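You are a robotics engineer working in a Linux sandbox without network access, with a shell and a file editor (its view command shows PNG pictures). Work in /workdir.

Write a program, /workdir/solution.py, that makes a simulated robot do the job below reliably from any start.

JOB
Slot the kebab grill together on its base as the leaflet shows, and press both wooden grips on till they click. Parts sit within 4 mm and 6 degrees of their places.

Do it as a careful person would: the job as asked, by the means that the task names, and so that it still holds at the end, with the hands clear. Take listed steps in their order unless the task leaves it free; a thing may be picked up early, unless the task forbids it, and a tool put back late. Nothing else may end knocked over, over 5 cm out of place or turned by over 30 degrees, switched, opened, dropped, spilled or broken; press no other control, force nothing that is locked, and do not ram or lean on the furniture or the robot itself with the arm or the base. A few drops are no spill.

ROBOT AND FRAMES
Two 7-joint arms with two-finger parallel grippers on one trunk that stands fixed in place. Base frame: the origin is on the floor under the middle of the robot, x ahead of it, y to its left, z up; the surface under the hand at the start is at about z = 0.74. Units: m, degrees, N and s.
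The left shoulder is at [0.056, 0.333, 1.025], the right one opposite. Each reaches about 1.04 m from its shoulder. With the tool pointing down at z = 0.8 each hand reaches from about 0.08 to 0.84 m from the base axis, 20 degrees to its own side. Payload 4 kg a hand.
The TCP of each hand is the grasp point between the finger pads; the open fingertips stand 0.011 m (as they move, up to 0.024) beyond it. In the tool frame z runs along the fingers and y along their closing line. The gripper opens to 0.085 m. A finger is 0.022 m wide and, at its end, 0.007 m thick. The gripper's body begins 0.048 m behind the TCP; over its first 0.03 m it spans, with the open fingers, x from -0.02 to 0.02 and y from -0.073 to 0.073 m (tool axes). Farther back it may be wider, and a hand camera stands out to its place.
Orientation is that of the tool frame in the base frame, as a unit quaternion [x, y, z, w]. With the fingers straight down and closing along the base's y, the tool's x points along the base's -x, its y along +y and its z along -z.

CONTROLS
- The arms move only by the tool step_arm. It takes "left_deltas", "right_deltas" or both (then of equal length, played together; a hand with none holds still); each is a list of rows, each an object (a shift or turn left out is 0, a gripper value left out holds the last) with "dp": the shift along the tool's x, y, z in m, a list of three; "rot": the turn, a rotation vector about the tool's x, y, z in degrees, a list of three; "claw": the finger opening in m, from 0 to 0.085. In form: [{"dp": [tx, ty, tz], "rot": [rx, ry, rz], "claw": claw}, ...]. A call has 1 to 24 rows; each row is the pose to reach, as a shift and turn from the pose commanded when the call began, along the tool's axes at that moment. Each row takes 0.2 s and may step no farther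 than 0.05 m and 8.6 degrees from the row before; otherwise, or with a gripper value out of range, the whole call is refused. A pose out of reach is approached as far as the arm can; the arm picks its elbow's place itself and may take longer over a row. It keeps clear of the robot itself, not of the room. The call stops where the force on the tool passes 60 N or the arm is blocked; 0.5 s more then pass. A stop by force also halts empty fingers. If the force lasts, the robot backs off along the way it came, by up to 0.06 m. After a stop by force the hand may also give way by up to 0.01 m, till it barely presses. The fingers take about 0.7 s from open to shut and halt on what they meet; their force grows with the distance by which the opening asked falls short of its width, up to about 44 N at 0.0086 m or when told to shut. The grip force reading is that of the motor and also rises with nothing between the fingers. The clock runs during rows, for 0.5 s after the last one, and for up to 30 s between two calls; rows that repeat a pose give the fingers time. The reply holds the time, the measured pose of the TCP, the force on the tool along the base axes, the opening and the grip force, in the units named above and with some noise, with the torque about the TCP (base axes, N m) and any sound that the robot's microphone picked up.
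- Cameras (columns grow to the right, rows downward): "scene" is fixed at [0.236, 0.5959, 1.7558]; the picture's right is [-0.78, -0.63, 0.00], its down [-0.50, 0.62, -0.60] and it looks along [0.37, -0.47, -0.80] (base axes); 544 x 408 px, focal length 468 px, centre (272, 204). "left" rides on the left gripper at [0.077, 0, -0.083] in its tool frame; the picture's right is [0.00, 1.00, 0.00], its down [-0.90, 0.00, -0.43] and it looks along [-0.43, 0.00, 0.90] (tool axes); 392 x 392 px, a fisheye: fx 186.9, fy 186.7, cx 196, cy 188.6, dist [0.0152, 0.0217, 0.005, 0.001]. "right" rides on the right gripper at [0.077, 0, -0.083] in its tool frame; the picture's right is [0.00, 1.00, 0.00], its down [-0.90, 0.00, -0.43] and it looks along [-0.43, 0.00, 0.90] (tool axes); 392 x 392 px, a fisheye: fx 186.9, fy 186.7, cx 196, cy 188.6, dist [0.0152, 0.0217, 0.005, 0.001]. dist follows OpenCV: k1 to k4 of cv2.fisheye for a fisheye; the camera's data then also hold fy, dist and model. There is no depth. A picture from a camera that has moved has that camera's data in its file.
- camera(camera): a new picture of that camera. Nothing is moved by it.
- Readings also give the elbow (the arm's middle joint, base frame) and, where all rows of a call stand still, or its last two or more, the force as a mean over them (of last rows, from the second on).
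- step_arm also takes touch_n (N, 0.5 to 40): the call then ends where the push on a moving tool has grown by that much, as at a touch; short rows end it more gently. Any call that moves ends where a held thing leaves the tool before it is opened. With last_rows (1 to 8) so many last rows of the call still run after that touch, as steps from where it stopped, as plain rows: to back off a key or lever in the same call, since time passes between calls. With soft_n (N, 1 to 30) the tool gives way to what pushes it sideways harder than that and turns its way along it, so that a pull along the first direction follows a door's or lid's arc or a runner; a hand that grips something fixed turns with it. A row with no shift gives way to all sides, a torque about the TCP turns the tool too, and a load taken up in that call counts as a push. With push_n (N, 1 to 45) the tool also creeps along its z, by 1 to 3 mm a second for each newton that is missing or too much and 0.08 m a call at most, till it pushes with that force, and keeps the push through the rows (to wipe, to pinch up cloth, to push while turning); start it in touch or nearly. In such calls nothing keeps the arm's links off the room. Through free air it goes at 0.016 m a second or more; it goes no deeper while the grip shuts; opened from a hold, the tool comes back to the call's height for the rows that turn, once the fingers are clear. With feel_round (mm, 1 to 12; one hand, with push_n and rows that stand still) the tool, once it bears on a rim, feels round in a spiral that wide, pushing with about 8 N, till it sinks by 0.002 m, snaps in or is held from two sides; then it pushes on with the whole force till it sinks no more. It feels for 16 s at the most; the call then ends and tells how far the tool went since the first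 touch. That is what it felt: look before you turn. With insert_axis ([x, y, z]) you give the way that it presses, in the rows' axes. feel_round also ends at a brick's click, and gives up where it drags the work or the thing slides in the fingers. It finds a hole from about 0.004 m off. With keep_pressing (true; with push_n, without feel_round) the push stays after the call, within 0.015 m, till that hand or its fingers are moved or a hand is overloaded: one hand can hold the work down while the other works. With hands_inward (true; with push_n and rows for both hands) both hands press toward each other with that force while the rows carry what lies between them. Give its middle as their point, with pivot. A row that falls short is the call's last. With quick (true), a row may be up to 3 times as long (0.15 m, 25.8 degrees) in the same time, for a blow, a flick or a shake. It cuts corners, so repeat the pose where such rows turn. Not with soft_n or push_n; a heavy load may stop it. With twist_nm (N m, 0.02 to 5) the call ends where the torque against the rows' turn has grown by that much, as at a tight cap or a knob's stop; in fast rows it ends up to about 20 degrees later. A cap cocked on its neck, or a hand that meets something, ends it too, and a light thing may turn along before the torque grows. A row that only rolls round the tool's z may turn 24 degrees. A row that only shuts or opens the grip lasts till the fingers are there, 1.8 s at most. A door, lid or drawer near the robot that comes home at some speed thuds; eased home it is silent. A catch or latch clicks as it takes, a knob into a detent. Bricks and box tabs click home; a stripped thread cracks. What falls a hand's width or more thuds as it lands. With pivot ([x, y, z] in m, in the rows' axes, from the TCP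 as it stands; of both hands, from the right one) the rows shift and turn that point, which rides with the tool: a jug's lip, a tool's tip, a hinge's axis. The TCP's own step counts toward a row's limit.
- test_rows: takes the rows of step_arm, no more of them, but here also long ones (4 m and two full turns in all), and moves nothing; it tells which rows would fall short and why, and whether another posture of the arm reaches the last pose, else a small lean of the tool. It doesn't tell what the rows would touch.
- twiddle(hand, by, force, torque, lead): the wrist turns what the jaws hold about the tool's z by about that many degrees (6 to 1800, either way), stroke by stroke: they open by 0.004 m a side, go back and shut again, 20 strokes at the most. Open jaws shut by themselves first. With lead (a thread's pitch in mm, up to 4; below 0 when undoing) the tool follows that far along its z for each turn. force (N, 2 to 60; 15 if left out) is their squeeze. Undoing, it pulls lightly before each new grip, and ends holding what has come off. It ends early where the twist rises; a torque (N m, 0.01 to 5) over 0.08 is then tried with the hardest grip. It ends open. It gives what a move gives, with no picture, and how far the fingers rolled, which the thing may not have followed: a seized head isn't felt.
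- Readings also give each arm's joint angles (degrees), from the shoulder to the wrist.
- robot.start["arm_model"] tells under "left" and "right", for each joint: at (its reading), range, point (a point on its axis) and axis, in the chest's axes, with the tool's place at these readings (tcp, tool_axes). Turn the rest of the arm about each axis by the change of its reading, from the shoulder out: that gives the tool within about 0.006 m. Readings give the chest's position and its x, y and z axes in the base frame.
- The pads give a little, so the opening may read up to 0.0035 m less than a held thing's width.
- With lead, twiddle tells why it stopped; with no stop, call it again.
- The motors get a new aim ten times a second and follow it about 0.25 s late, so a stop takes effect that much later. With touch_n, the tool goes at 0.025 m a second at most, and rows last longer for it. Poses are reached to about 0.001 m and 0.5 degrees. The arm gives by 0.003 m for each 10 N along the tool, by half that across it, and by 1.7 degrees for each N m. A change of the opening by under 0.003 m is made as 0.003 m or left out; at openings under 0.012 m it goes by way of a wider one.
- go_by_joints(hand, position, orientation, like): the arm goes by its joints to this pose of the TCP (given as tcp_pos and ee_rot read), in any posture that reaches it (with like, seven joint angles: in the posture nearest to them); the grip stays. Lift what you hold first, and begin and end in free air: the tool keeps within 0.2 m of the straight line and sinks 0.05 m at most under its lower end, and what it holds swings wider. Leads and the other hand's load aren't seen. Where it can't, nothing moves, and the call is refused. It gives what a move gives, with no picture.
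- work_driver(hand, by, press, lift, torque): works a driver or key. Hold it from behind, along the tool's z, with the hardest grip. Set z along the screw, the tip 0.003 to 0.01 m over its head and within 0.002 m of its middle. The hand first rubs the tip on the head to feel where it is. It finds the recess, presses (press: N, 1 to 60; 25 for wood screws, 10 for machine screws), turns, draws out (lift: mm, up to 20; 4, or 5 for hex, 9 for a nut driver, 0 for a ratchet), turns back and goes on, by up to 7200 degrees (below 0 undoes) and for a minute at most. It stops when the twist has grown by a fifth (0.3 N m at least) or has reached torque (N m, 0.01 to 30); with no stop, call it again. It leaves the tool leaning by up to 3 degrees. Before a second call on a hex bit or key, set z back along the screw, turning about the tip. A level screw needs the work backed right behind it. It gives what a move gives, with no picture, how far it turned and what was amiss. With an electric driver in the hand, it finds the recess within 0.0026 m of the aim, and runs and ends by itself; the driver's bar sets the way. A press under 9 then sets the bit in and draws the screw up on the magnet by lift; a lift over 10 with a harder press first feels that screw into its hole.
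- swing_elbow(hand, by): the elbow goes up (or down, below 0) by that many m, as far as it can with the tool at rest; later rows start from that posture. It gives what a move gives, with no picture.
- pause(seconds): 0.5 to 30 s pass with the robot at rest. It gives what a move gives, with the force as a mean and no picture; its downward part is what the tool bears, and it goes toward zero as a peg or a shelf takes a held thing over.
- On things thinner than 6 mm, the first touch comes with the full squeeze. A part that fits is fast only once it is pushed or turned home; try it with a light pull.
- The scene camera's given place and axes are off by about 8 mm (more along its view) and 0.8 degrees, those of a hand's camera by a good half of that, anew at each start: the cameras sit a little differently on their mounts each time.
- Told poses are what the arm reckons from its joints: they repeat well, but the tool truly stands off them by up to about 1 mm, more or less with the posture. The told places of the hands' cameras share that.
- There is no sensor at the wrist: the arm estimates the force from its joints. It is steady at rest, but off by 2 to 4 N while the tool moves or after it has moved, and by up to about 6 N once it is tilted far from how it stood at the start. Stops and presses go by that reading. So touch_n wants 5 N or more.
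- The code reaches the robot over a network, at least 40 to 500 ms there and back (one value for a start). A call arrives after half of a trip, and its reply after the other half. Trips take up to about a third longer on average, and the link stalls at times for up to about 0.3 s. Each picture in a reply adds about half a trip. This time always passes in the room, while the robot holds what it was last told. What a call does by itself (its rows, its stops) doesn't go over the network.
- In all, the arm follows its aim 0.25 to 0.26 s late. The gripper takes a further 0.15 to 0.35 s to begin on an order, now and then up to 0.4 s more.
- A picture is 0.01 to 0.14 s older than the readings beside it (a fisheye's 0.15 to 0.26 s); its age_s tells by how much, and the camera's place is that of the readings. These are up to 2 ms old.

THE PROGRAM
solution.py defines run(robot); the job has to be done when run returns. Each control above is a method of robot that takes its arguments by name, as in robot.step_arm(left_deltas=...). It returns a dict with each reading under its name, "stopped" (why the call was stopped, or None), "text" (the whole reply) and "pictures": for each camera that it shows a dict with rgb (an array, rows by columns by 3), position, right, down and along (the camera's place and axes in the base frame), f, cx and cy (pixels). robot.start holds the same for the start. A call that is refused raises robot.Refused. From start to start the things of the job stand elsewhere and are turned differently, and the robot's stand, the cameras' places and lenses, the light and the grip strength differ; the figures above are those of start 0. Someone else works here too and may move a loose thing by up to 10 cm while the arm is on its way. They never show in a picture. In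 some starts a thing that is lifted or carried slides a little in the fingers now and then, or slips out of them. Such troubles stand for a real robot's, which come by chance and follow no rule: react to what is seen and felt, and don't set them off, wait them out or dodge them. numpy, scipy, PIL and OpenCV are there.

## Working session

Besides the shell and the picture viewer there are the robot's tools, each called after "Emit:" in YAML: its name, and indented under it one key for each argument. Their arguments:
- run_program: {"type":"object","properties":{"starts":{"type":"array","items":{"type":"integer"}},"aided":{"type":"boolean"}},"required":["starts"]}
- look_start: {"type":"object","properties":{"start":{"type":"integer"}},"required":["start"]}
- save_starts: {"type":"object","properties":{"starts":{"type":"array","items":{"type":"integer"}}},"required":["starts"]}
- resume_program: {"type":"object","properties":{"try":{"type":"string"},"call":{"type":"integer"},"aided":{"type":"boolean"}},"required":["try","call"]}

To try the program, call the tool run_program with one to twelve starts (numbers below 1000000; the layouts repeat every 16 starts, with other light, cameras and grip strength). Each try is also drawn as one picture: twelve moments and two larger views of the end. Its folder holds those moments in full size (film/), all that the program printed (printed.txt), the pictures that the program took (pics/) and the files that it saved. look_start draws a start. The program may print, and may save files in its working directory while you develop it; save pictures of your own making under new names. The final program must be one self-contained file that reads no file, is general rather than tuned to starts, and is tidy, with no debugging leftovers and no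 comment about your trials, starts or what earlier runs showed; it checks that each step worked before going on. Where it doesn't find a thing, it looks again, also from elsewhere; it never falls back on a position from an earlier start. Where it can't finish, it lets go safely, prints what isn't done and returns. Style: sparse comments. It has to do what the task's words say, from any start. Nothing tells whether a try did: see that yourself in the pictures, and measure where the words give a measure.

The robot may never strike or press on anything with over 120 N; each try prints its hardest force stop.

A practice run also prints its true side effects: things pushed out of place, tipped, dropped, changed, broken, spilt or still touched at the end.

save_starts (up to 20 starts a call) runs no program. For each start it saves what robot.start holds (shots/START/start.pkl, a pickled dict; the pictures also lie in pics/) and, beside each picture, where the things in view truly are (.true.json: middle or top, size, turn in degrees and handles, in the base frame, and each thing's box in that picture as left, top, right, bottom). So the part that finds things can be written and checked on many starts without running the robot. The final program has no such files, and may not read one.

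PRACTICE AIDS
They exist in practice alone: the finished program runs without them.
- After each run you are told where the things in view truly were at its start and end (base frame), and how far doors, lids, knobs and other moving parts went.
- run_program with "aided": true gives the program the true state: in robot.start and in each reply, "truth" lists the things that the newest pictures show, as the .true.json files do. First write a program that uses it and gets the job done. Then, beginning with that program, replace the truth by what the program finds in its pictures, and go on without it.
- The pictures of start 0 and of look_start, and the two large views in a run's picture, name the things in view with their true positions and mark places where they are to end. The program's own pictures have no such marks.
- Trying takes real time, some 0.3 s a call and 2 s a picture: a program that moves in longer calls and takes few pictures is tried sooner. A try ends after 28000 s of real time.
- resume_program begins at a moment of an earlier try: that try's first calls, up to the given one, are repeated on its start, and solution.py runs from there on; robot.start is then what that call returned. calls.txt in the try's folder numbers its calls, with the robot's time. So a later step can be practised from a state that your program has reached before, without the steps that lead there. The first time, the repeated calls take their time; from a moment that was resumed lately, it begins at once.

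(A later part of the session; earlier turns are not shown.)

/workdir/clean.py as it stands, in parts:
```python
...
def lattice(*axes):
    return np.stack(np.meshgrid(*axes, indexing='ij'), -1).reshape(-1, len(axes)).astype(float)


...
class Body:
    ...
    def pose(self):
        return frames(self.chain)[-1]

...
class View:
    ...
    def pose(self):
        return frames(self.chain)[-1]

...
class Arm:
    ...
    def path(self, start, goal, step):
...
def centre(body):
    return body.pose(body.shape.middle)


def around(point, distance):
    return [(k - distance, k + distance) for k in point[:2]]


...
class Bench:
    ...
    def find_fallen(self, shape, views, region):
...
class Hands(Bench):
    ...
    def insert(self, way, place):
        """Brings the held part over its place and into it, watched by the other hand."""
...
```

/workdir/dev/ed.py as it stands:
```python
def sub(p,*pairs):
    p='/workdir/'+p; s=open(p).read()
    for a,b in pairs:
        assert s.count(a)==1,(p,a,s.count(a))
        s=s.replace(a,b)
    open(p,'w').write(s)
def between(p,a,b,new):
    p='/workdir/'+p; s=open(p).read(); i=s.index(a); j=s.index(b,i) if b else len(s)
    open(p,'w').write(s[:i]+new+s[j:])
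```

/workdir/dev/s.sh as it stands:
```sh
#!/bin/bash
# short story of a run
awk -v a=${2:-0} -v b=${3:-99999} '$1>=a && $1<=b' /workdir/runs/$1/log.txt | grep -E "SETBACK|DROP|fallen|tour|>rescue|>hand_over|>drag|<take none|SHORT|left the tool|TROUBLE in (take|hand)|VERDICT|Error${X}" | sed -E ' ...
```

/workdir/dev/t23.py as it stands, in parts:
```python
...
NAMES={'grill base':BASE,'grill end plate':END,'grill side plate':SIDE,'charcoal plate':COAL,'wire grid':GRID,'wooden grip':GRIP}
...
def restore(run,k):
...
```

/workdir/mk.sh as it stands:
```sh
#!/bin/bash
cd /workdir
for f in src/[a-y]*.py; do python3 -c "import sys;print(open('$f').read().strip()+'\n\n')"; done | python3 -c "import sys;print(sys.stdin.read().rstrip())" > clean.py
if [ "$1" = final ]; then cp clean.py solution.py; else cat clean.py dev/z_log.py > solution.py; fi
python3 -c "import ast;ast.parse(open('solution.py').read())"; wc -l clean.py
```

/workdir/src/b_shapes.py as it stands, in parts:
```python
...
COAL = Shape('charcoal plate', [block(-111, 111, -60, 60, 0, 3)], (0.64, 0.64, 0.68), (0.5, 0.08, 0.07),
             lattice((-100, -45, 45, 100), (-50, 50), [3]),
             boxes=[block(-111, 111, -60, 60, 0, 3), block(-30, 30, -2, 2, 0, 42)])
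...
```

View /workdir/v/m.png

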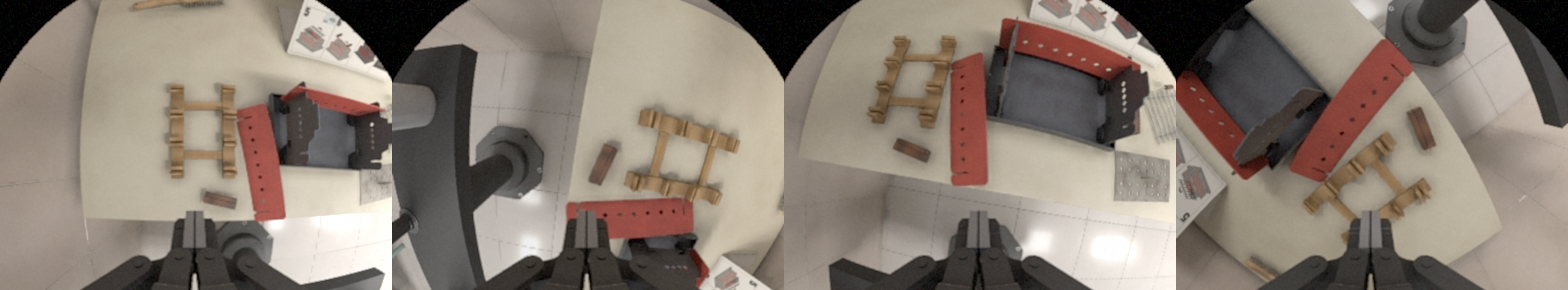

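```bash
cd /workdir; export OMP_NUM_THREADS=1; bash dev/s.sh 029_start7 | head -30; bash dev/s.sh 029_start5 | head -30; cat dev/t25.py
```

```text
 108.2 tour 0
 437.2 DROP side plate [ 0.5268 -0.0662 0.9957]
 437.2 SETBACK Trouble('dropped on purpose')
 563.6 tour 34
 563.6 fallen side plate None
 563.6 SETBACK Trouble('the side plate is not to be seen')
 677.6 tour 42
 677.6 fallen side plate None
 677.6 SETBACK Trouble('the side plate is not to be seen')
 791.9 tour 50
 791.9 fallen side plate ('side[ 0.544 -0.049 0.771] y-45', '0.94', True, 'err [-0.2 0.8 1.6] t93/93')
 791.9 >rescue right side[ 0.544 -0.049 0.771] y-45 w80 lean21 c6.3
 840.3 >hand_over right side[ 0.544 -0.049 0.77 ] y-45 w80 lean20 c6.3 left side[ 0.48 -0.1 1.01] y-53 w3 lean71 c4.7
 857.6 >hand_over right side[ 0.544 -0.049 0.77 ] y-45 w80 lean6 c6.3 left side[0.58 0.05 0.967] y-30 w3 lean32 c5.0
 999.0 DROP charcoal plate [ 0.5661 -0.1622 0.9687]
 999.0 SETBACK Trouble('dropped on purpose')
1123.0 tour 72
1123.0 fallen charcoal plate ('char[ 0.56 -0.452 0.785] y-87', '0.72', True, 'err [ 191.4 -258.9 2.2] t0/142')
1123.0 fallen wooden grip None
1123.0 SETBACK Trouble('the charcoal plate is out of reach')
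1249.5 tour 80
1249.5 fallen charcoal plate ('char[ 0.603 -0.476 0.757] y15', '0.78', True, 'err [ 234.2 -283.2 -25.9] t0/1')
1249.5 fallen wooden grip ('wood[ 0.504 -0.189 0.831] y-98', '0.62', True, 'err [109.5 28.7 79.7] t90/110')
1249.5 fallen wooden grip None
1249.5 SETBACK Trouble('the charcoal plate is out of reach')
1369.0 tour 88
1369.0 fallen charcoal plate ('char[ 0.589 -0.451 0.824] y109', '0.66', True, 'err [ 220.2 -257.9 40.7] t0/35')
1369.0 fallen wooden grip ('wood[ 0.444 -0.094 0.751] y136', '0.57', False, 'err [44.5 6.2 0.1] t90/90')
1369.0 fallen wooden grip None
1405.8 TROUBLE in take the charcoal plate is not where it was
 117.6 tour 0
 451.1 DROP side plate [0.5176 0.3901 0.9944]
 451.1 SETBACK Trouble('dropped on purpose')
 578.4 tour 34
 578.4 fallen side plate ('side[0.517 0.39 0.792] y90', '0.80', False, 'err [-0.7 -0.1 0.1] t0/0')
 728.9 DROP charcoal plate [0.5665 0.0397 0.9699]
 728.9 SETBACK Trouble('dropped on purpose')
 853.4 tour 52
 853.4 fallen charcoal plate ('char[0.27 0.401 0.761] y90', '0.63', False, 'err [-36.5 617. 739.7] t0/0')
 853.4 fallen wooden grip ('wood[0.421 0.122 0.751] y78', '0.97', False, 'err [ 0.7 -1.3 0.1] t90/90')
 853.4 SETBACK Trouble('the charcoal plate is out of reach')
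 980.6 tour 60
 980.6 fallen charcoal plate ('char[ 0.672 -0.377 0.754] y4', '0.76', True, '')
 980.6 fallen wooden grip ('wood[0.421 0.122 0.751] y77', '0.93', False, 'err [ 1.2 -1.3 0. ] t90/90')
 980.6 SETBACK Trouble('the charcoal plate is out of reach')
1103.1 tour 68
1103.1 fallen charcoal plate ('char[ 0.676 -0.375 0.756] y4', '0.80', True, '')
1103.1 fallen wooden grip ('wood[0.42 0.122 0.751] y77', '0.96', False, 'err [ 0.4 -1.2 0.1] t90/90')
1103.1 SETBACK Trouble('the charcoal plate is out of reach')
1103.1 if j.setbacks > 3: L('GIVEUP'); raise SystemError('giveup') < job.work(attempt) SystemError: giveup
1103.1 VERDICT BAD 8 worst 887.2 end [0 0 0] end [1 0 0] side[1 1 0] side[ 0 -1 0] char[-307 247 -795] wire[-430 -131 -129] wood[ -2 214 -149] t90 wood[ -74 164 -149] t90
# offline fallen search on several recorded cases
import sys; sys.path.insert(0,'/workdir/dev')
from t23 import *
import clean
np.set_printoptions(legacy='1.25')
CASES=eval(sys.argv[1]) if len(sys.argv)>1 else [('026_start20',30,END),('026_start20',38,END),('021_start20',10,END),('026_start20',10,END),('019_start20',18,END),('019_start10',10,END)]
_refit=clean.refit
for run,k,shape in CASES:
    j,S,view=restore(run,k); V=[view(d) for d in S[k:k+8]]
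    j.loose=[b for b in j.loose if not b.tumbled]
    T={tuple(t['centre']):t for d in S[k:k+8] for t in d['truth'] if NAMES.get(t['name']) is shape}
    T=[t for t in T.values() if all(norm(centre(b)-t['centre'])>0.01 for b in j.besides() if b.shape is shape)][0]
    B=[]
    def refit(views,bodies,*a,**k): _refit(views,bodies,*a,**k); B.extend(bodies)
    clean.refit=refit
    t0=time.time(); p=j.find_fallen(shape,V,around(T['centre']+np.array([-.04,-.03,0]),0.19))
    print(run,k,T['centre'],T['tilt'],'->',p and (((centre(p)-T['centre'])*1e3).round(1),round(p.pose.tilt),round(p.rating,2),round(p.score,2),p.seen,sum(len(v.outline(p,[p])[0]) for v in V)),'%.0fs'%(time.time()-t0))
    B=[b for b in B if b.tumbled]; good=[norm(centre(b)-T['centre'])<0.005 for b in B]
    print('    true at ranks',[i for i,g in enumerate(good) if g][:12],'best false',[(centre(b).round(2).tolist(),round(float(b.rating),2),int(b.seen),sum(len(v.outline(b,[b])[0]) for v in V),round(b.pose.tilt),round(float(b.pose(shape.hull)[:,2].min()),2),round(float(room(b.pose(shape.hull),j.besides())),3)) for b in sorted((b for b,g in zip(B,good) if not g),key=lambda b:-b.rating)[:2]],flush=True)
```

```bash
cd /workdir; export OMP_NUM_THREADS=1; cat > /tmp/e.py <<'EOF'
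import sys; sys.path.insert(0,'/workdir/dev')
from ed import *
sub('src/b_shapes.py',("lattice((-100, -45, 45, 100), (-50, 50), [3]),","lattice((-100, -72, -45, 45, 72, 100), (-50, -33, -14, 14, 33, 50), [3]),"))
EOF
python3 /tmp/e.py; ./mk.sh; cat > dev/t34.py <<'EOF'
# offline fallen search: run, tour shot, shape, spot, radius
import sys; sys.path.insert(0,'/workdir/dev')
from t23 import *
np.set_printoptions(legacy='1.25')
for run,k,shape,spot,r in eval(sys.argv[1]):
    j,S,view=restore(run,k); V=[view(d) for d in S[k:k+8]]
    j.loose=[b for b in j.loose if not b.tumbled and b.shape is not shape]
    T={tuple(t['centre']):t for d in S[k:k+8] for t in d['truth'] if NAMES.get(t['name']) is shape}
    t0=time.time(); p=j.find_fallen(shape,V,around(spot,r))
    print(run,k,[(t['centre'],t['tilt']) for t in T.values()],'->',p and (centre(p),round(p.pose.tilt),round(p.rating,2),round(p.score,2),p.tumbled),'%.0fs'%(time.time()-t0),flush=True)
EOF
python3 dev/t34.py "[('029_start7',k,COAL,(.566,-.162),r) for k,r in ((72,.18),(80,.22),(88,.26))]" > /tmp/o1 & python3 dev/t34.py "[('029_start5',k,COAL,(.566,.04),r) for k,r in ((52,.18),(60,.3),(68,.4))]" > /tmp/o2; wait; cat /tmp/o1 /tmp/o2; grep -h "DROP char" -A12 runs/02[89]*/log.txt | grep -E "DROP|fallen char" | cut -c1-170
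```

```text
1750 clean.py
029_start7 72 [([0.369, -0.193, 0.783], 0)] -> (array([ 0.369, -0.192,  0.786]), 1, 0.8, 0.8, True) 24s
029_start7 80 [([0.369, -0.193, 0.783], 0)] -> (array([ 0.375, -0.194,  0.751]), 175, 0.65, 0.65, True) 23s
029_start7 88 [([0.369, -0.193, 0.783], 0)] -> None 26s
029_start5 52 [([0.307, -0.216, 0.021], 0)] -> (array([0.27 , 0.401, 0.761]), 0, 0.63, 0.63, False) 24s
029_start5 60 [] -> (array([ 0.805, -0.061,  0.811]), 62, 0.61, 0.61, True) 27s
029_start5 68 [] -> (array([ 0.792, -0.09 ,  0.812]), 55, 0.65, 0.65, True) 33s
1191.8   DROP charcoal plate [ 0.5616 -0.0513  0.9697]
1323.2   fallen charcoal plate ('char[ 0.588 -0.174  0.779] y20', '0.85', True, 'err [ 2.1 -1.   2. ] t14/16')
1160.8   DROP charcoal plate [ 0.6608 -0.0795  0.9713]
1291.2   fallen charcoal plate ('char[ 0.501 -0.092  0.761] y87', '0.92', False, 'err [0.3 0.1 0.2] t0/0')
 728.9   DROP charcoal plate [0.5665 0.0397 0.9699]
 853.4   fallen charcoal plate ('char[0.27  0.401 0.761] y90', '0.63', False, 'err [-36.5 617.  739.7] t0/0')
 999.0   DROP charcoal plate [ 0.5661 -0.1622  0.9687]
1123.0   fallen charcoal plate ('char[ 0.56  -0.452  0.785] y-87', '0.72', True, 'err [ 191.4 -258.9    2.2] t0/142')
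```

```bash
cd /workdir; ./mk.sh; cp -r src src_033
```

```text
1750 clean.py
```

Emit:
run_program:
  starts: [32,33,34,35,36,37,38,39,40,41,42,43]
  aided: true

```text
start 32: the program ran to its end; ended at 1322 s after 946 calls; force stops 0; side effects: none; picture: runs/033_start32/film.png
truly, at the start (base frame, m): grill base middle [0.721, 0.007, 0.758], turned 177.0 degrees; grill end plate middle [0.682, 0.34, 0.827], turned 0.0 degrees; grill end plate middle [0.746, 0.34, 0.827], turned 0.0 degrees; grill side plate middle [0.554, 0.34, 0.792], turned -90.0 degrees; grill side plate middle [0.618, 0.34, 0.792], turned -90.0 degrees; charcoal plate middle [0.571, -0.324, 0.761], turned 73.0 degrees; wire grid middle [0.78, -0.255, 0.759], turned 90.0 degrees; wooden grip middle [0.494, 0.004, 0.751], turned 159.0 degrees; wooden grip middle [0.505, -0.113, 0.751], turned 96.0 degrees
truly, at the end (base frame, m): grill base middle [0.618, 0.026, 0.758], turned 177.0 degrees; grill end plate middle [0.733, 0.02, 0.827], turned 177.0 degrees; grill end plate middle [0.504, 0.033, 0.827], turned 177.0 degrees; grill side plate middle [0.615, -0.038, 0.832], turned 177.0 degrees; grill side plate middle [0.622, 0.091, 0.832], turned 177.0 degrees; charcoal plate middle [0.619, 0.028, 0.816], turned -3.0 degrees; wire grid middle [0.618, 0.027, 0.887], turned 177.0 degrees; wooden grip middle [0.733, 0.02, 0.9], turned 176.0 degrees; wooden grip middle [0.505, 0.033, 0.9], turned 177.0 degrees
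The grill is put together.

start 33: the program ran to its end; ended at 1297 s after 780 calls; force stops 0; side effects: none; picture: runs/033_start33/film.png
truly, at the start (base frame, m): grill base middle [0.555, 0.038, 0.758], turned -90.0 degrees; grill end plate middle [0.532, 0.39, 0.827], turned 0.0 degrees; grill end plate middle [0.596, 0.39, 0.827], turned 0.0 degrees; grill side plate middle [0.404, 0.39, 0.792], turned -90.0 degrees; grill side plate middle [0.468, 0.39, 0.792], turned -90.0 degrees; charcoal plate middle [0.397, -0.285, 0.761], turned -105.0 degrees; wire grid middle [0.606, -0.283, 0.759], turned -100.0 degrees; wooden grip middle [0.403, 0.025, 0.751], turned -98.0 degrees; wooden grip middle [0.329, -0.006, 0.751], turned -4.0 degrees; leaflet middle [0.849, -0.081, 0.873], turned -85.0 degrees
truly, at the end (base frame, m): grill base middle [0.555, 0.038, 0.758], turned -90.0 degrees; grill end plate middle [0.555, 0.153, 0.827], turned -90.0 degrees; grill end plate middle [0.555, -0.077, 0.827], turned -90.0 degrees; grill side plate middle [0.619, 0.038, 0.832], turned -90.0 degrees; grill side plate middle [0.491, 0.038, 0.832], turned 90.0 degrees; charcoal plate middle [0.556, 0.038, 0.816], turned -90.0 degrees; wire grid middle [0.556, 0.039, 0.887], turned -90.0 degrees; wooden grip middle [0.555, -0.077, 0.9], turned 90.0 degrees; wooden grip middle [0.555, 0.153, 0.9], turned 90.0 degrees
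The grill is put together.

start 34: the program ran to its end; ended at 1095 s after 842 calls; force stops 0; side effects: none; picture: runs/033_start34/film.png
truly, at the start (base frame, m): grill base middle [0.663, -0.05, 0.758], turned -96.0 degrees; grill end plate middle [0.682, 0.29, 0.827], turned 0.0 degrees; grill end plate middle [0.746, 0.29, 0.827], turned 0.0 degrees; grill side plate middle [0.554, 0.29, 0.792], turned -90.0 degrees; grill side plate middle [0.618, 0.29, 0.792], turned -90.0 degrees; charcoal plate middle [0.528, -0.351, 0.761], turned -98.0 degrees; wire grid middle [0.736, -0.419, 0.759], turned -74.0 degrees; wooden grip middle [0.822, -0.063, 0.751], turned 139.0 degrees; wooden grip middle [0.516, -0.154, 0.751], turned -3.0 degrees
truly, at the end (base frame, m): grill base middle [0.663, -0.05, 0.758], turned -96.0 degrees; grill end plate middle [0.651, -0.164, 0.827], turned 84.0 degrees; grill end plate middle [0.675, 0.065, 0.827], turned 84.0 degrees; grill side plate middle [0.727, -0.057, 0.832], turned -96.0 degrees; grill side plate middle [0.6, -0.043, 0.832], turned -96.0 degrees; charcoal plate middle [0.665, -0.048, 0.816], turned -96.0 degrees; wire grid middle [0.664, -0.048, 0.887], turned -96.0 degrees; wooden grip middle [0.675, 0.065, 0.9], turned -96.0 degrees; wooden grip middle [0.651, -0.164, 0.9], turned -96.0 degrees
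The grill is put together.

start 35: the program ran to its end; ended at 1222 s after 843 calls; force stops 0; side effects: none; picture: runs/033_start35/film.png
truly, at the start (base frame, m): grill base middle [0.719, -0.021, 0.758], turned -90.0 degrees; grill end plate middle [0.682, 0.29, 0.827], turned 0.0 degrees; grill end plate middle [0.746, 0.29, 0.827], turned 0.0 degrees; grill side plate middle [0.554, 0.29, 0.792], turned -90.0 degrees; grill side plate middle [0.618, 0.29, 0.792], turned -90.0 degrees; charcoal plate middle [0.53, -0.312, 0.761], turned -83.0 degrees; wire grid middle [0.747, -0.417, 0.759], turned 116.0 degrees; wooden grip middle [0.484, 0.25, 0.751], turned -13.0 degrees; wooden grip middle [0.563, -0.066, 0.751], turned 47.0 degrees
truly, at the end (base frame, m): grill base middle [0.655, -0.024, 0.758], turned -91.0 degrees; grill end plate middle [0.655, 0.091, 0.827], turned -91.0 degrees; grill end plate middle [0.653, -0.139, 0.827], turned 89.0 degrees; grill side plate middle [0.59, -0.023, 0.832], turned 89.0 degrees; grill side plate middle [0.718, -0.025, 0.832], turned -91.0 degrees; charcoal plate middle [0.654, -0.023, 0.816], turned -91.0 degrees; wire grid middle [0.654, -0.022, 0.887], turned 89.0 degrees; wooden grip middle [0.655, 0.091, 0.9], turned -91.0 degrees; wooden grip middle [0.653, -0.139, 0.9], turned 89.0 degrees
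The grill is put together.

start 36: the program ran to its end; ended at 1051 s after 760 calls; force stops 0; side effects: none; picture: runs/033_start36/film.png
truly, at the start (base frame, m): grill base middle [0.525, 0.031, 0.758], turned 177.0 degrees; grill end plate middle [0.532, 0.29, 0.827], turned 0.0 degrees; grill end plate middle [0.596, 0.29, 0.827], turned 0.0 degrees; grill side plate middle [0.404, 0.29, 0.792], turned -90.0 degrees; grill side plate middle [0.468, 0.29, 0.792], turned -90.0 degrees; charcoal plate middle [0.438, -0.432, 0.761], turned -87.0 degrees; wire grid middle [0.659, -0.253, 0.759], turned -101.0 degrees; wooden grip middle [0.345, 0.198, 0.751], turned 62.0 degrees; wooden grip middle [0.501, -0.248, 0.751], turned 35.0 degrees
truly, at the end (base frame, m): grill base middle [0.525, 0.031, 0.758], turned 177.0 degrees; grill end plate middle [0.41, 0.038, 0.827], turned 177.0 degrees; grill end plate middle [0.64, 0.026, 0.827], turned 177.0 degrees; grill side plate middle [0.528, 0.096, 0.832], turned 177.0 degrees; grill side plate middle [0.522, -0.032, 0.832], turned 177.0 degrees; charcoal plate middle [0.525, 0.033, 0.816], turned 177.0 degrees; wire grid middle [0.525, 0.032, 0.887], turned -3.0 degrees; wooden grip middle [0.41, 0.038, 0.9], turned 178.0 degrees; wooden grip middle [0.64, 0.026, 0.9], turned -3.0 degrees
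The grill is put together.

start 37: the program ran to its end; ended at 1416 s after 810 calls; force stops 0; side effects: none; picture: runs/033_start37/film.png
truly, at the start (base frame, m): grill base middle [0.58, 0.068, 0.758], turned 85.0 degrees; grill end plate middle [0.582, 0.39, 0.827], turned 0.0 degrees; grill end plate middle [0.646, 0.39, 0.827], turned 0.0 degrees; grill side plate middle [0.454, 0.39, 0.792], turned -90.0 degrees; grill side plate middle [0.518, 0.39, 0.792], turned -90.0 degrees; charcoal plate middle [0.434, -0.257, 0.761], turned -97.0 degrees; wire grid middle [0.673, -0.372, 0.759], turned 5.0 degrees; wooden grip middle [0.377, 0.199, 0.751], turned -132.0 degrees; wooden grip middle [0.43, 0.107, 0.751], turned -167.0 degrees; leaflet middle [0.912, -0.085, 0.873], turned -92.0 degrees
truly, at the end (base frame, m): grill base middle [0.58, 0.068, 0.758], turned 85.0 degrees; grill end plate middle [0.591, 0.183, 0.827], turned -95.0 degrees; grill end plate middle [0.57, -0.046, 0.827], turned -95.0 degrees; grill side plate middle [0.645, 0.062, 0.832], turned -95.0 degrees; grill side plate middle [0.517, 0.074, 0.832], turned -95.0 degrees; charcoal plate middle [0.581, 0.067, 0.816], turned -95.0 degrees; wire grid middle [0.582, 0.069, 0.887], turned -95.0 degrees; wooden grip middle [0.57, -0.046, 0.9], turned 85.0 degrees; wooden grip middle [0.591, 0.183, 0.9], turned -95.0 degrees
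The grill is put together.

start 38: the program ran to its end; ended at 1939 s after 1097 calls; force stops 0; side effects: none; picture: runs/033_start38/film.png
truly, at the start (base frame, m): grill base middle [0.68, 0.12, 0.758], turned -90.0 degrees; grill end plate middle [0.682, 0.44, 0.827], turned 0.0 degrees; grill end plate middle [0.746, 0.44, 0.827], turned 0.0 degrees; grill side plate middle [0.554, 0.44, 0.792], turned -90.0 degrees; grill side plate middle [0.618, 0.44, 0.792], turned -90.0 degrees; charcoal plate middle [0.559, -0.173, 0.761], turned -79.0 degrees; wire grid middle [0.797, -0.159, 0.759], turned 91.0 degrees; wooden grip middle [0.487, 0.285, 0.751], turned -138.0 degrees; wooden grip middle [0.52, 0.187, 0.751], turned 143.0 degrees
truly, at the end (base frame, m): grill base middle [0.626, 0.114, 0.758], turned -90.0 degrees; grill end plate middle [0.626, 0.228, 0.827], turned -90.0 degrees; grill end plate middle [0.626, -0.001, 0.827], turned -90.0 degrees; grill side plate middle [0.69, 0.114, 0.832], turned 90.0 degrees; grill side plate middle [0.562, 0.114, 0.832], turned -90.0 degrees; charcoal plate middle [0.626, 0.114, 0.816], turned -90.0 degrees; wire grid middle [0.626, 0.114, 0.887], turned 90.0 degrees; wooden grip middle [0.626, 0.228, 0.9], turned -90.0 degrees; wooden grip middle [0.626, -0.001, 0.9], turned 90.0 degrees
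Setback: the part slipped out of the fingers
Setback: the part slipped out of the fingers
Setback: the part slipped out of the fingers
The grill is put together.

start 39: the program ran to its end; ended at 2414 s after 1614 calls; force stops 2, the hardest at 62 N; side effects: none; picture: runs/033_start39/film.png
truly, at the start (base frame, m): grill base middle [0.597, -0.118, 0.758], turned 77.0 degrees; grill end plate middle [0.532, 0.24, 0.827], turned 0.0 degrees; grill end plate middle [0.596, 0.24, 0.827], turned 0.0 degrees; grill side plate middle [0.404, 0.24, 0.792], turned -90.0 degrees; grill side plate middle [0.468, 0.24, 0.792], turned -90.0 degrees; charcoal plate middle [0.39, -0.419, 0.761], turned -90.0 degrees; wire grid middle [0.602, -0.475, 0.759], turned -165.0 degrees; wooden grip middle [0.4, -0.097, 0.751], turned -50.0 degrees; wooden grip middle [0.401, -0.215, 0.751], turned -70.0 degrees
truly, at the end (base frame, m): grill base middle [0.598, -0.118, 0.758], turned 77.0 degrees; grill end plate middle [0.573, -0.23, 0.827], turned -103.0 degrees; grill end plate middle [0.622, -0.005, 0.827], turned -103.0 degrees; grill side plate middle [0.66, -0.132, 0.832], turned -102.0 degrees; grill side plate middle [0.535, -0.103, 0.832], turned -102.0 degrees; charcoal plate middle [0.599, -0.118, 0.816], turned -103.0 degrees; wire grid middle [0.598, -0.117, 0.887], turned -103.0 degrees; wooden grip middle [0.573, -0.229, 0.9], turned -102.0 degrees; wooden grip middle [0.571, -0.23, 0.927], turned 78.0 degrees
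Setback: the part slipped out of the fingers
Setback: the wire grid is not to be seen
Setback: the wooden grip does not sit right
Setback: the right arm was held up: stopped in row 2 (right hand): the force on the tool passed its limit at 60 N (the readings are from after the stop); the commanded pose is now the measured one
Setback: the right arm was held up: None
Setback: the right arm was held up: None
Setback: the right arm was held up: stopped in row 2 (right hand): the force on the tool passed its limit at 62 N (the readings are from after the stop); the commanded pose is now the measured one
Setback: the right arm was held up: None
Setback: the right arm was held up: None
KeyError: <<run_path>.Pose object at 0x7f0b32f7e470>

start 40: the program ran to its end; ended at 1135 s after 797 calls; force stops 0; side effects: none; picture: runs/033_start40/film.png
truly, at the start (base frame, m): grill base middle [0.567, 0.119, 0.758], turned 172.0 degrees; grill end plate middle [0.582, 0.39, 0.827], turned 0.0 degrees; grill end plate middle [0.646, 0.39, 0.827], turned 0.0 degrees; grill side plate middle [0.454, 0.39, 0.792], turned -90.0 degrees; grill side plate middle [0.518, 0.39, 0.792], turned -90.0 degrees; charcoal plate middle [0.427, -0.238, 0.761], turned -81.0 degrees; wire grid middle [0.669, -0.271, 0.759], turned -77.0 degrees; wooden grip middle [0.629, -0.082, 0.751], turned 145.0 degrees; wooden grip middle [0.484, -0.061, 0.751], turned -124.0 degrees
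truly, at the end (base frame, m): grill base middle [0.567, 0.119, 0.758], turned 172.0 degrees; grill end plate middle [0.453, 0.134, 0.827], turned -8.0 degrees; grill end plate middle [0.681, 0.104, 0.827], turned 172.0 degrees; grill side plate middle [0.558, 0.055, 0.832], turned 172.0 degrees; grill side plate middle [0.575, 0.182, 0.832], turned 173.0 degrees; charcoal plate middle [0.567, 0.119, 0.816], turned 172.0 degrees; wire grid middle [0.566, 0.119, 0.887], turned -8.0 degrees; wooden grip middle [0.681, 0.104, 0.9], turned 173.0 degrees; wooden grip middle [0.453, 0.134, 0.9], turned 172.0 degrees
The grill is put together.

start 41: the program ran to its end; ended at 1735 s after 1069 calls; force stops 0; side effects: none; picture: runs/033_start41/film.png
truly, at the start (base frame, m): grill base middle [0.601, 0.118, 0.758], turned -103.0 degrees; grill end plate middle [0.582, 0.44, 0.827], turned 0.0 degrees; grill end plate middle [0.646, 0.44, 0.827], turned 0.0 degrees; grill side plate middle [0.454, 0.44, 0.792], turned -90.0 degrees; grill side plate middle [0.518, 0.44, 0.792], turned -90.0 degrees; charcoal plate middle [0.468, -0.235, 0.761], turned 71.0 degrees; wire grid middle [0.684, -0.238, 0.759], turned -78.0 degrees; wooden grip middle [0.399, 0.148, 0.751], turned -99.0 degrees; wooden grip middle [0.421, -0.043, 0.751], turned -179.0 degrees
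truly, at the end (base frame, m): grill base middle [0.625, 0.109, 0.758], turned -104.0 degrees; grill end plate middle [0.653, 0.221, 0.827], turned -104.0 degrees; grill end plate middle [0.597, -0.002, 0.827], turned 76.0 degrees; grill side plate middle [0.687, 0.094, 0.832], turned 76.0 degrees; grill side plate middle [0.563, 0.125, 0.832], turned -104.0 degrees; charcoal plate middle [0.625, 0.11, 0.816], turned 76.0 degrees; wire grid middle [0.625, 0.109, 0.887], turned -104.0 degrees; wooden grip middle [0.597, -0.002, 0.9], turned -104.0 degrees; wooden grip middle [0.653, 0.221, 0.9], turned -104.0 degrees
Setback: the end plate does not sit right
Setback: the part slipped out of the fingers
The grill is put together.

start 42: the program ran to its end; ended at 1238 s after 821 calls; force stops 0; side effects: none; picture: runs/033_start42/film.png
truly, at the start (base frame, m): grill base middle [0.529, 0.021, 0.758], turned 89.0 degrees; grill end plate middle [0.582, 0.34, 0.827], turned 0.0 degrees; grill end plate middle [0.646, 0.34, 0.827], turned 0.0 degrees; grill side plate middle [0.454, 0.34, 0.792], turned -90.0 degrees; grill side plate middle [0.518, 0.34, 0.792], turned -90.0 degrees; charcoal plate middle [0.447, -0.333, 0.761], turned -87.0 degrees; wire grid middle [0.626, -0.338, 0.759], turned 90.0 degrees; wooden grip middle [0.379, 0.073, 0.751], turned -45.0 degrees; wooden grip middle [0.705, 0.111, 0.751], turned -129.0 degrees
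truly, at the end (base frame, m): grill base middle [0.529, 0.021, 0.758], turned 89.0 degrees; grill end plate middle [0.53, 0.135, 0.827], turned -91.0 degrees; grill end plate middle [0.528, -0.094, 0.827], turned -91.0 degrees; grill side plate middle [0.593, 0.02, 0.832], turned -91.0 degrees; grill side plate middle [0.465, 0.022, 0.832], turned 89.0 degrees; charcoal plate middle [0.531, 0.022, 0.816], turned -91.0 degrees; wire grid middle [0.53, 0.022, 0.887], turned 90.0 degrees; wooden grip middle [0.528, -0.094, 0.9], turned 89.0 degrees; wooden grip middle [0.53, 0.135, 0.9], turned 89.0 degrees
The grill is put together.

start 43: the program ran to its end; ended at 1098 s after 822 calls; force stops 0; side effects: none; picture: runs/033_start43/film.png
truly, at the start (base frame, m): grill base middle [0.651, 0.017, 0.758], turned 93.0 degrees; grill end plate middle [0.632, 0.34, 0.827], turned 0.0 degrees; grill end plate middle [0.696, 0.34, 0.827], turned 0.0 degrees; grill side plate middle [0.504, 0.34, 0.792], turned -90.0 degrees; grill side plate middle [0.568, 0.34, 0.792], turned -90.0 degrees; charcoal plate middle [0.492, -0.299, 0.761], turned -88.0 degrees; wire grid middle [0.675, -0.308, 0.759], turned -93.0 degrees; wooden grip middle [0.468, 0.105, 0.751], turned -147.0 degrees; wooden grip middle [0.45, -0.039, 0.751], turned -54.0 degrees; leaflet middle [0.921, -0.078, 0.873], turned -100.0 degrees
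truly, at the end (base frame, m): grill base middle [0.651, 0.017, 0.758], turned 93.0 degrees; grill end plate middle [0.645, 0.132, 0.827], turned -87.0 degrees; grill end plate middle [0.658, -0.098, 0.827], turned -87.0 degrees; grill side plate middle [0.587, 0.014, 0.832], turned 93.0 degrees; grill side plate middle [0.716, 0.021, 0.832], turned 93.0 degrees; charcoal plate middle [0.653, 0.018, 0.816], turned -87.0 degrees; wire grid middle [0.653, 0.018, 0.887], turned -87.0 degrees; wooden grip middle [0.645, 0.132, 0.9], turned 94.0 degrees; wooden grip middle [0.658, -0.097, 0.9], turned 93.0 degrees
The grill is put together.
```

```bash
cd /workdir; grep -h VERDICT runs/033_*/log.txt | cut -c1-160; for s in 38 39 41; do echo == $s; bash dev/s.sh 033_start$s; done
```

```text
1320.9  VERDICT OK 8 worst 2.2 end [0 0 0] end [-1 -1  0] side[ 0 -1  0] side[-1  0  0] char[-1 -2  0] wire[ 0 -1 -1] wood[0 0 0] wood[-2 -1  0]
1295.1  VERDICT OK 8 worst 1.6 end [0 0 0] end [0 0 0] side[ 0 -1  0] side[0 1 0] char[0 1 0] wire[-1  1 -1] wood[0 0 0] wood[0 0 0]
1095.0  VERDICT OK 8 worst 2.8 end [0 0 0] end [-1  0  0] side[ 0 -1  0] side[0 2 0] char[-2  2  0] wire[-2  1 -1] wood[-1  0  0] wood[0 0 0]
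1221.5  VERDICT OK 8 worst 2.4 end [ 0 -2  0] end [0 0 0] side[0 0 0] side[ 0 -2  0] char[-1 -1  0] wire[-2 -1 -1] wood[ 0 -2  0] wood[0 0 0]
1050.8  VERDICT OK 8 worst 2.0 end [ 0 -1  0] end [ 0 -1  0] side[0 0 0] side[ 0 -2  0] char[ 0 -2  0] wire[ 0 -1 -1] wood[ 0 -1  0] wood[ 0 -1  0]
1413.5  VERDICT OK 8 worst 2.4 end [ 1 -1  0] end [1 0 0] side[0 0 0] side[ 0 -2  0] char[-1 -1  0] wire[ 1 -2 -1] wood[1 0 0] wood[ 1 -1  0]
1937.0  VERDICT OK 8 worst 1.0 end [1 0 0] end [0 0 0] side[ 0 -1  0] side[0 1 0] char[0 0 0] wire[ 0  0 -1] wood[1 0 0] wood[0 0 0]
2386.3  VERDICT BAD 8 worst 27.0 end [ 0 -1  0] end [1 2 0] side[0 1 0] side[0 0 0] char[ 0 -1  0] wire[ 1  0 -1] wood[ 1 -1  0] wood[ 0  1 27]
1134.0  VERDICT OK 8 worst 1.7 end [0 1 0] end [ 0 -1  0] side[0 0 0] side[1 1 0] char[0 0 0] wire[ 1  0 -1] wood[ 0 -1  0] wood[0 1 0]
1733.7  VERDICT OK 8 worst 1.3 end [0 0 0] end [-1  0  0] side[ 0 -1  0] side[-1  1  0] char[-1  0  0] wire[ 0  0 -1] wood[-1  0  0] wood[0 0 0]
1237.2  VERDICT OK 8 worst 2.2 end [-1  1  0] end [ 0 -1  0] side[0 1 0] side[ 0 -1  0] char[ 1 -2  0] wire[ 1 -1 -1] wood[ 0 -1  0] wood[-1  1  0]
1097.9  VERDICT OK 8 worst 2.4 end [0 0 0] end [ 0 -1  0] side[ 0 -1  0] side[1 0 0] char[ 1 -2  0] wire[ 1 -2 -1] wood[0 0 0] wood[ 1 -1  0]
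== 38
 124.1 tour 0
 171.3 <take none 0 gap 0.0464
 247.1 <take none 1 gap 0.0464
 257.8 <take none 1 gap 0.0405
 257.8 >drag left base[0.68 0.121 0.758] y90 w3 lean0 c0.0 
 869.8 >drag right wire[ 0.798 -0.158 0.759] y-178 w13 lean0 c0.0 
1179.0 * right [ 0.6056 -0.149 0.9692] F [-1.9 0.6 0.6] gap 0.0112 ['heard: thud', 'stopped in row 9 (right hand): the held thing left the tool; the commanded pose is now the measured one'] 
1179.0 SETBACK Trouble('the part slipped out of the fingers')
1297.2 tour 77
1297.2 fallen wooden grip ('wood[ 0.604 -0.176 0.751] y87', '0.95', False, 'err [ 2.1 -0.4 -1.9] t0/90')
1319.7 <take none 1 gap 0.0851
1322.6 * SHORT right from [ 0.6059 -0.1746 0.8067] to [ 0.6059 -0.1746 1.01 ] [-0.35 0.03 -0.94] at [ 0.6062 -0.1753 0.9683] [-0.39 0.01 -0.92] off 3.0 7 [ 10. 63. -14. 22. 5. 118. -19.] [ 1
1450.8 <take none 1 gap 0.046
1496.6 * left [0.5024 0.283 0.9782] F [1.1 2. 1.1] gap 0.0172 ['heard: thud', 'stopped in row 12 (left hand): the held thing left the tool; the commanded pose is now the measured one'] [ 8. 
1496.6 SETBACK Trouble('the part slipped out of the fingers')
1617.7 tour 99
1617.7 fallen wooden grip ('wood[0.531 0.32 0.756] y66', '0.93', True, 'err [-2.2 0.2 3.1] t0/3')
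1665.0 * left [0.534 0.3201 0.7947] F [0.4 1.8 0.6] gap 0.0112 ['stopped in row 5 (left hand): the held thing left the tool; the commanded pose is now the measured one'] [ 1. 41. -1. 98. 2. 
1665.0 SETBACK Trouble('the part slipped out of the fingers')
1789.0 tour 109
1789.0 fallen wooden grip ('wood[0.529 0.322 0.753] y-120', '0.95', True, 'err [-0.9 0. -0. ] t0/174')
1824.5 <take none 1 gap 0.0464
1937.0 VERDICT OK 8 worst 1.0 end [1 0 0] end [0 0 0] side[ 0 -1 0] side[0 1 0] char[0 0 0] wire[ 0 0 -1] wood[1 0 0] wood[0 0 0]
== 39
 116.8 tour 0
 694.7 * right [ 0.5977 -0.1843 0.9679] F [ 0.9 0.3 -0.6] gap 0.0472 ['stopped in row 17 (right hand): the held thing left the tool; the commanded pose is now the measured one'] [ 9. 38. -12
 694.7 SETBACK Trouble('the part slipped out of the fingers')
 794.4 tour 56
 794.4 fallen wire grid None
 794.4 SETBACK Trouble('the wire grid is not to be seen')
 905.7 tour 64
 905.7 fallen wire grid ('wire[ 0.611 -0.233 0.898] y144', '0.82', True, 'err [-0.2 -0.3 -0.6] t21/21')
1164.8 SETBACK Trouble('the wooden grip does not sit right')
1271.2 tour 92
1271.2 fallen wooden grip ('wood[ 0.571 -0.225 0.886] y168', '0.76', True, 'err [ 0.4 4.2 -14. ] t0/148')
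1581.6 * SHORT right from [ 0.5724 -0.2251 0.963 ] to [ 0.5721 -0.2256 0.961 ] [ 0.02 0.01 -1. ] at [ 0.5732 -0.2258 0.9634] [ 0.02 0.01 -1. ] off 0.2 2 [14. 32. 5. 79. -4. 68. -8.] [ 11. 32
1581.6 SETBACK Trouble('the right arm was held up: stopped in row 2 (right hand): the force on the tool passed its limit at 60 N (the readings are from after the stop); the commanded pose is
1682.4 tour 116
1682.4 fallen wooden grip ('wood[0.911 0.216 0.751] y99', '0.61', False, 'err [ 338.4 444.5 -149.1] t1/90')
1723.7 * SHORT right from [ 0.572 -0.2279 0.9629] to [ 0.572 -0.2279 0.9822] [ 0.02 0.01 -1. ] at [ 0.5713 -0.2306 0.9656] [ 0.01 0.01 -1. ] off 0.4 6 [ 10. 32. -2. 78. 1. 69. -12.] [ 11. 31
1723.7 SETBACK Trouble('the right arm was held up: None')
1818.1 tour 124
1818.1 fallen wooden grip None
1862.3 * SHORT right from [ 0.573 -0.2294 0.9629] to [ 0.573 -0.2294 0.9825] [ 0.01 0.01 -1. ] at [ 0.5717 -0.2321 0.9646] [ 0. 0. -1.] off 0.6 6 [ 10. 32. -1. 78. 0. 70. -11.] [ 11. 31. 0. 
1862.3 SETBACK Trouble('the right arm was held up: None')
1965.7 tour 132
1965.7 fallen wooden grip ('wood[ 0.586 -0.255 0.79 ] y167', '0.67', True, 'err [ 12.6 -26.4 -109.8] t0/1')
2006.3 * SHORT right from [ 0.5736 -0.2284 0.9631] to [ 0.5736 -0.2286 0.9611] [ 0.01 0.01 -1. ] at [ 0.5748 -0.2281 0.9635] [ 0.01 0.01 -1. ] off 0.2 2 [ 10. 32. -2. 78. 0. 69. -11.] [ 11. 
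2006.3 SETBACK Trouble('the right arm was held up: stopped in row 2 (right hand): the force on the tool passed its limit at 62 N (the readings are from after the stop); the commanded pose is
2099.8 tour 140
2099.8 fallen wooden grip None
2139.9 * SHORT right from [ 0.573 -0.2255 0.9628] to [ 0.573 -0.2255 0.9823] [ 0.01 0.01 -1. ] at [ 0.5724 -0.2286 0.9639] [ 0. 0. -1.] off 0.6 6 [ 10. 32. -1. 77. 0. 70. -11.] [ 11. 31. 0. 
2139.9 SETBACK Trouble('the right arm was held up: None')
2244.0 tour 148
2244.0 fallen wooden grip None
2285.4 * SHORT right from [ 0.5747 -0.2204 0.9631] to [ 0.5747 -0.2204 0.9824] [ 0.02 0.01 -1. ] at [ 0.5728 -0.2237 0.9646] [ 0.01 0.01 -1. ] off 0.8 6 [ 10. 32. -2. 78. 1. 70. -12.] [ 12. 
2285.4 SETBACK Trouble('the right arm was held up: None')
2386.3 tour 156
2386.3 fallen wooden grip ('wood[ 0.6 -0.236 0.901] y176', '0.62', True, 'err [26.9 -7. 0.7] t0/82')
2386.3 fallen wooden grip None
2386.3 SETBACK KeyError(<<run_path>.Pose object at 0x7f0b32f7e470>)
2386.3 top = self.fitted[place].pose(0.026 * Z) < return self.click(self.unclicked[0]) < self.step() < job.work(attempt) KeyError: <<run_path>.Pose object at 0x7f0b32f7e470>
2386.3 VERDICT BAD 8 worst 27.0 end [ 0 -1 0] end [1 2 0] side[0 1 0] side[0 0 0] char[ 0 -1 0] wire[ 1 0 -1] wood[ 1 -1 0] wood[ 0 1 27]
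== 41
 119.7 tour 0
 119.7 >drag left base[0.601 0.118 0.758] y77 w3 lean0 c0.0 
 168.4 <take none 1 gap 0.024
 168.4 >drag left base[0.601 0.117 0.757] y77 w3 lean0 c0.0 
 179.7 <take none 1 gap 0.024
 179.7 >drag left base[0.687 0.144 0.758] y75 w3 lean0 c0.0 
 316.9 SETBACK Trouble('the end plate does not sit right')
 429.2 tour 24
 429.2 fallen end plate ('end [ 0.561 -0.129 0.751] y157', '0.85', True, 'err [0.2 0.3 0.9] t91/91')
 429.2 >rescue left end [ 0.561 -0.129 0.751] y157 w3 lean1 c0.0
 476.9 <take none 2 gap 0.02
 476.9 >rescue right end [ 0.563 -0.123 0.757] y157 w3 lean5 c0.0
 522.3 >hand_over right end [ 0.56 -0.131 0.752] y157 w3 lean3 c0.0 left end [0.48 0.05 1.005] y0 w3 lean0 c0.0
 846.7 * left [0.4535 0.4394 0.9643] F [-0.7 0. -3. ] gap 0.0 ['stopped in row 5 (left hand): the held thing left the tool; the commanded pose is now the measured one'] [-23. 20. -3. 98. -6.
 846.7 SETBACK Trouble('the part slipped out of the fingers')
 946.7 tour 62
 946.7 fallen side plate ('side[0.451 0.444 0.792] y90', '0.79', False, 'err [-2.9 2. -0. ] t0/1')
1313.7 <take none 2 gap 0.046
1525.6 <take none 2 gap 0.046
1733.7 VERDICT OK 8 worst 1.3 end [0 0 0] end [-1 0 0] side[ 0 -1 0] side[-1 1 0] char[-1 0 0] wire[ 0 0 -1] wood[-1 0 0] wood[0 0 0]
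```

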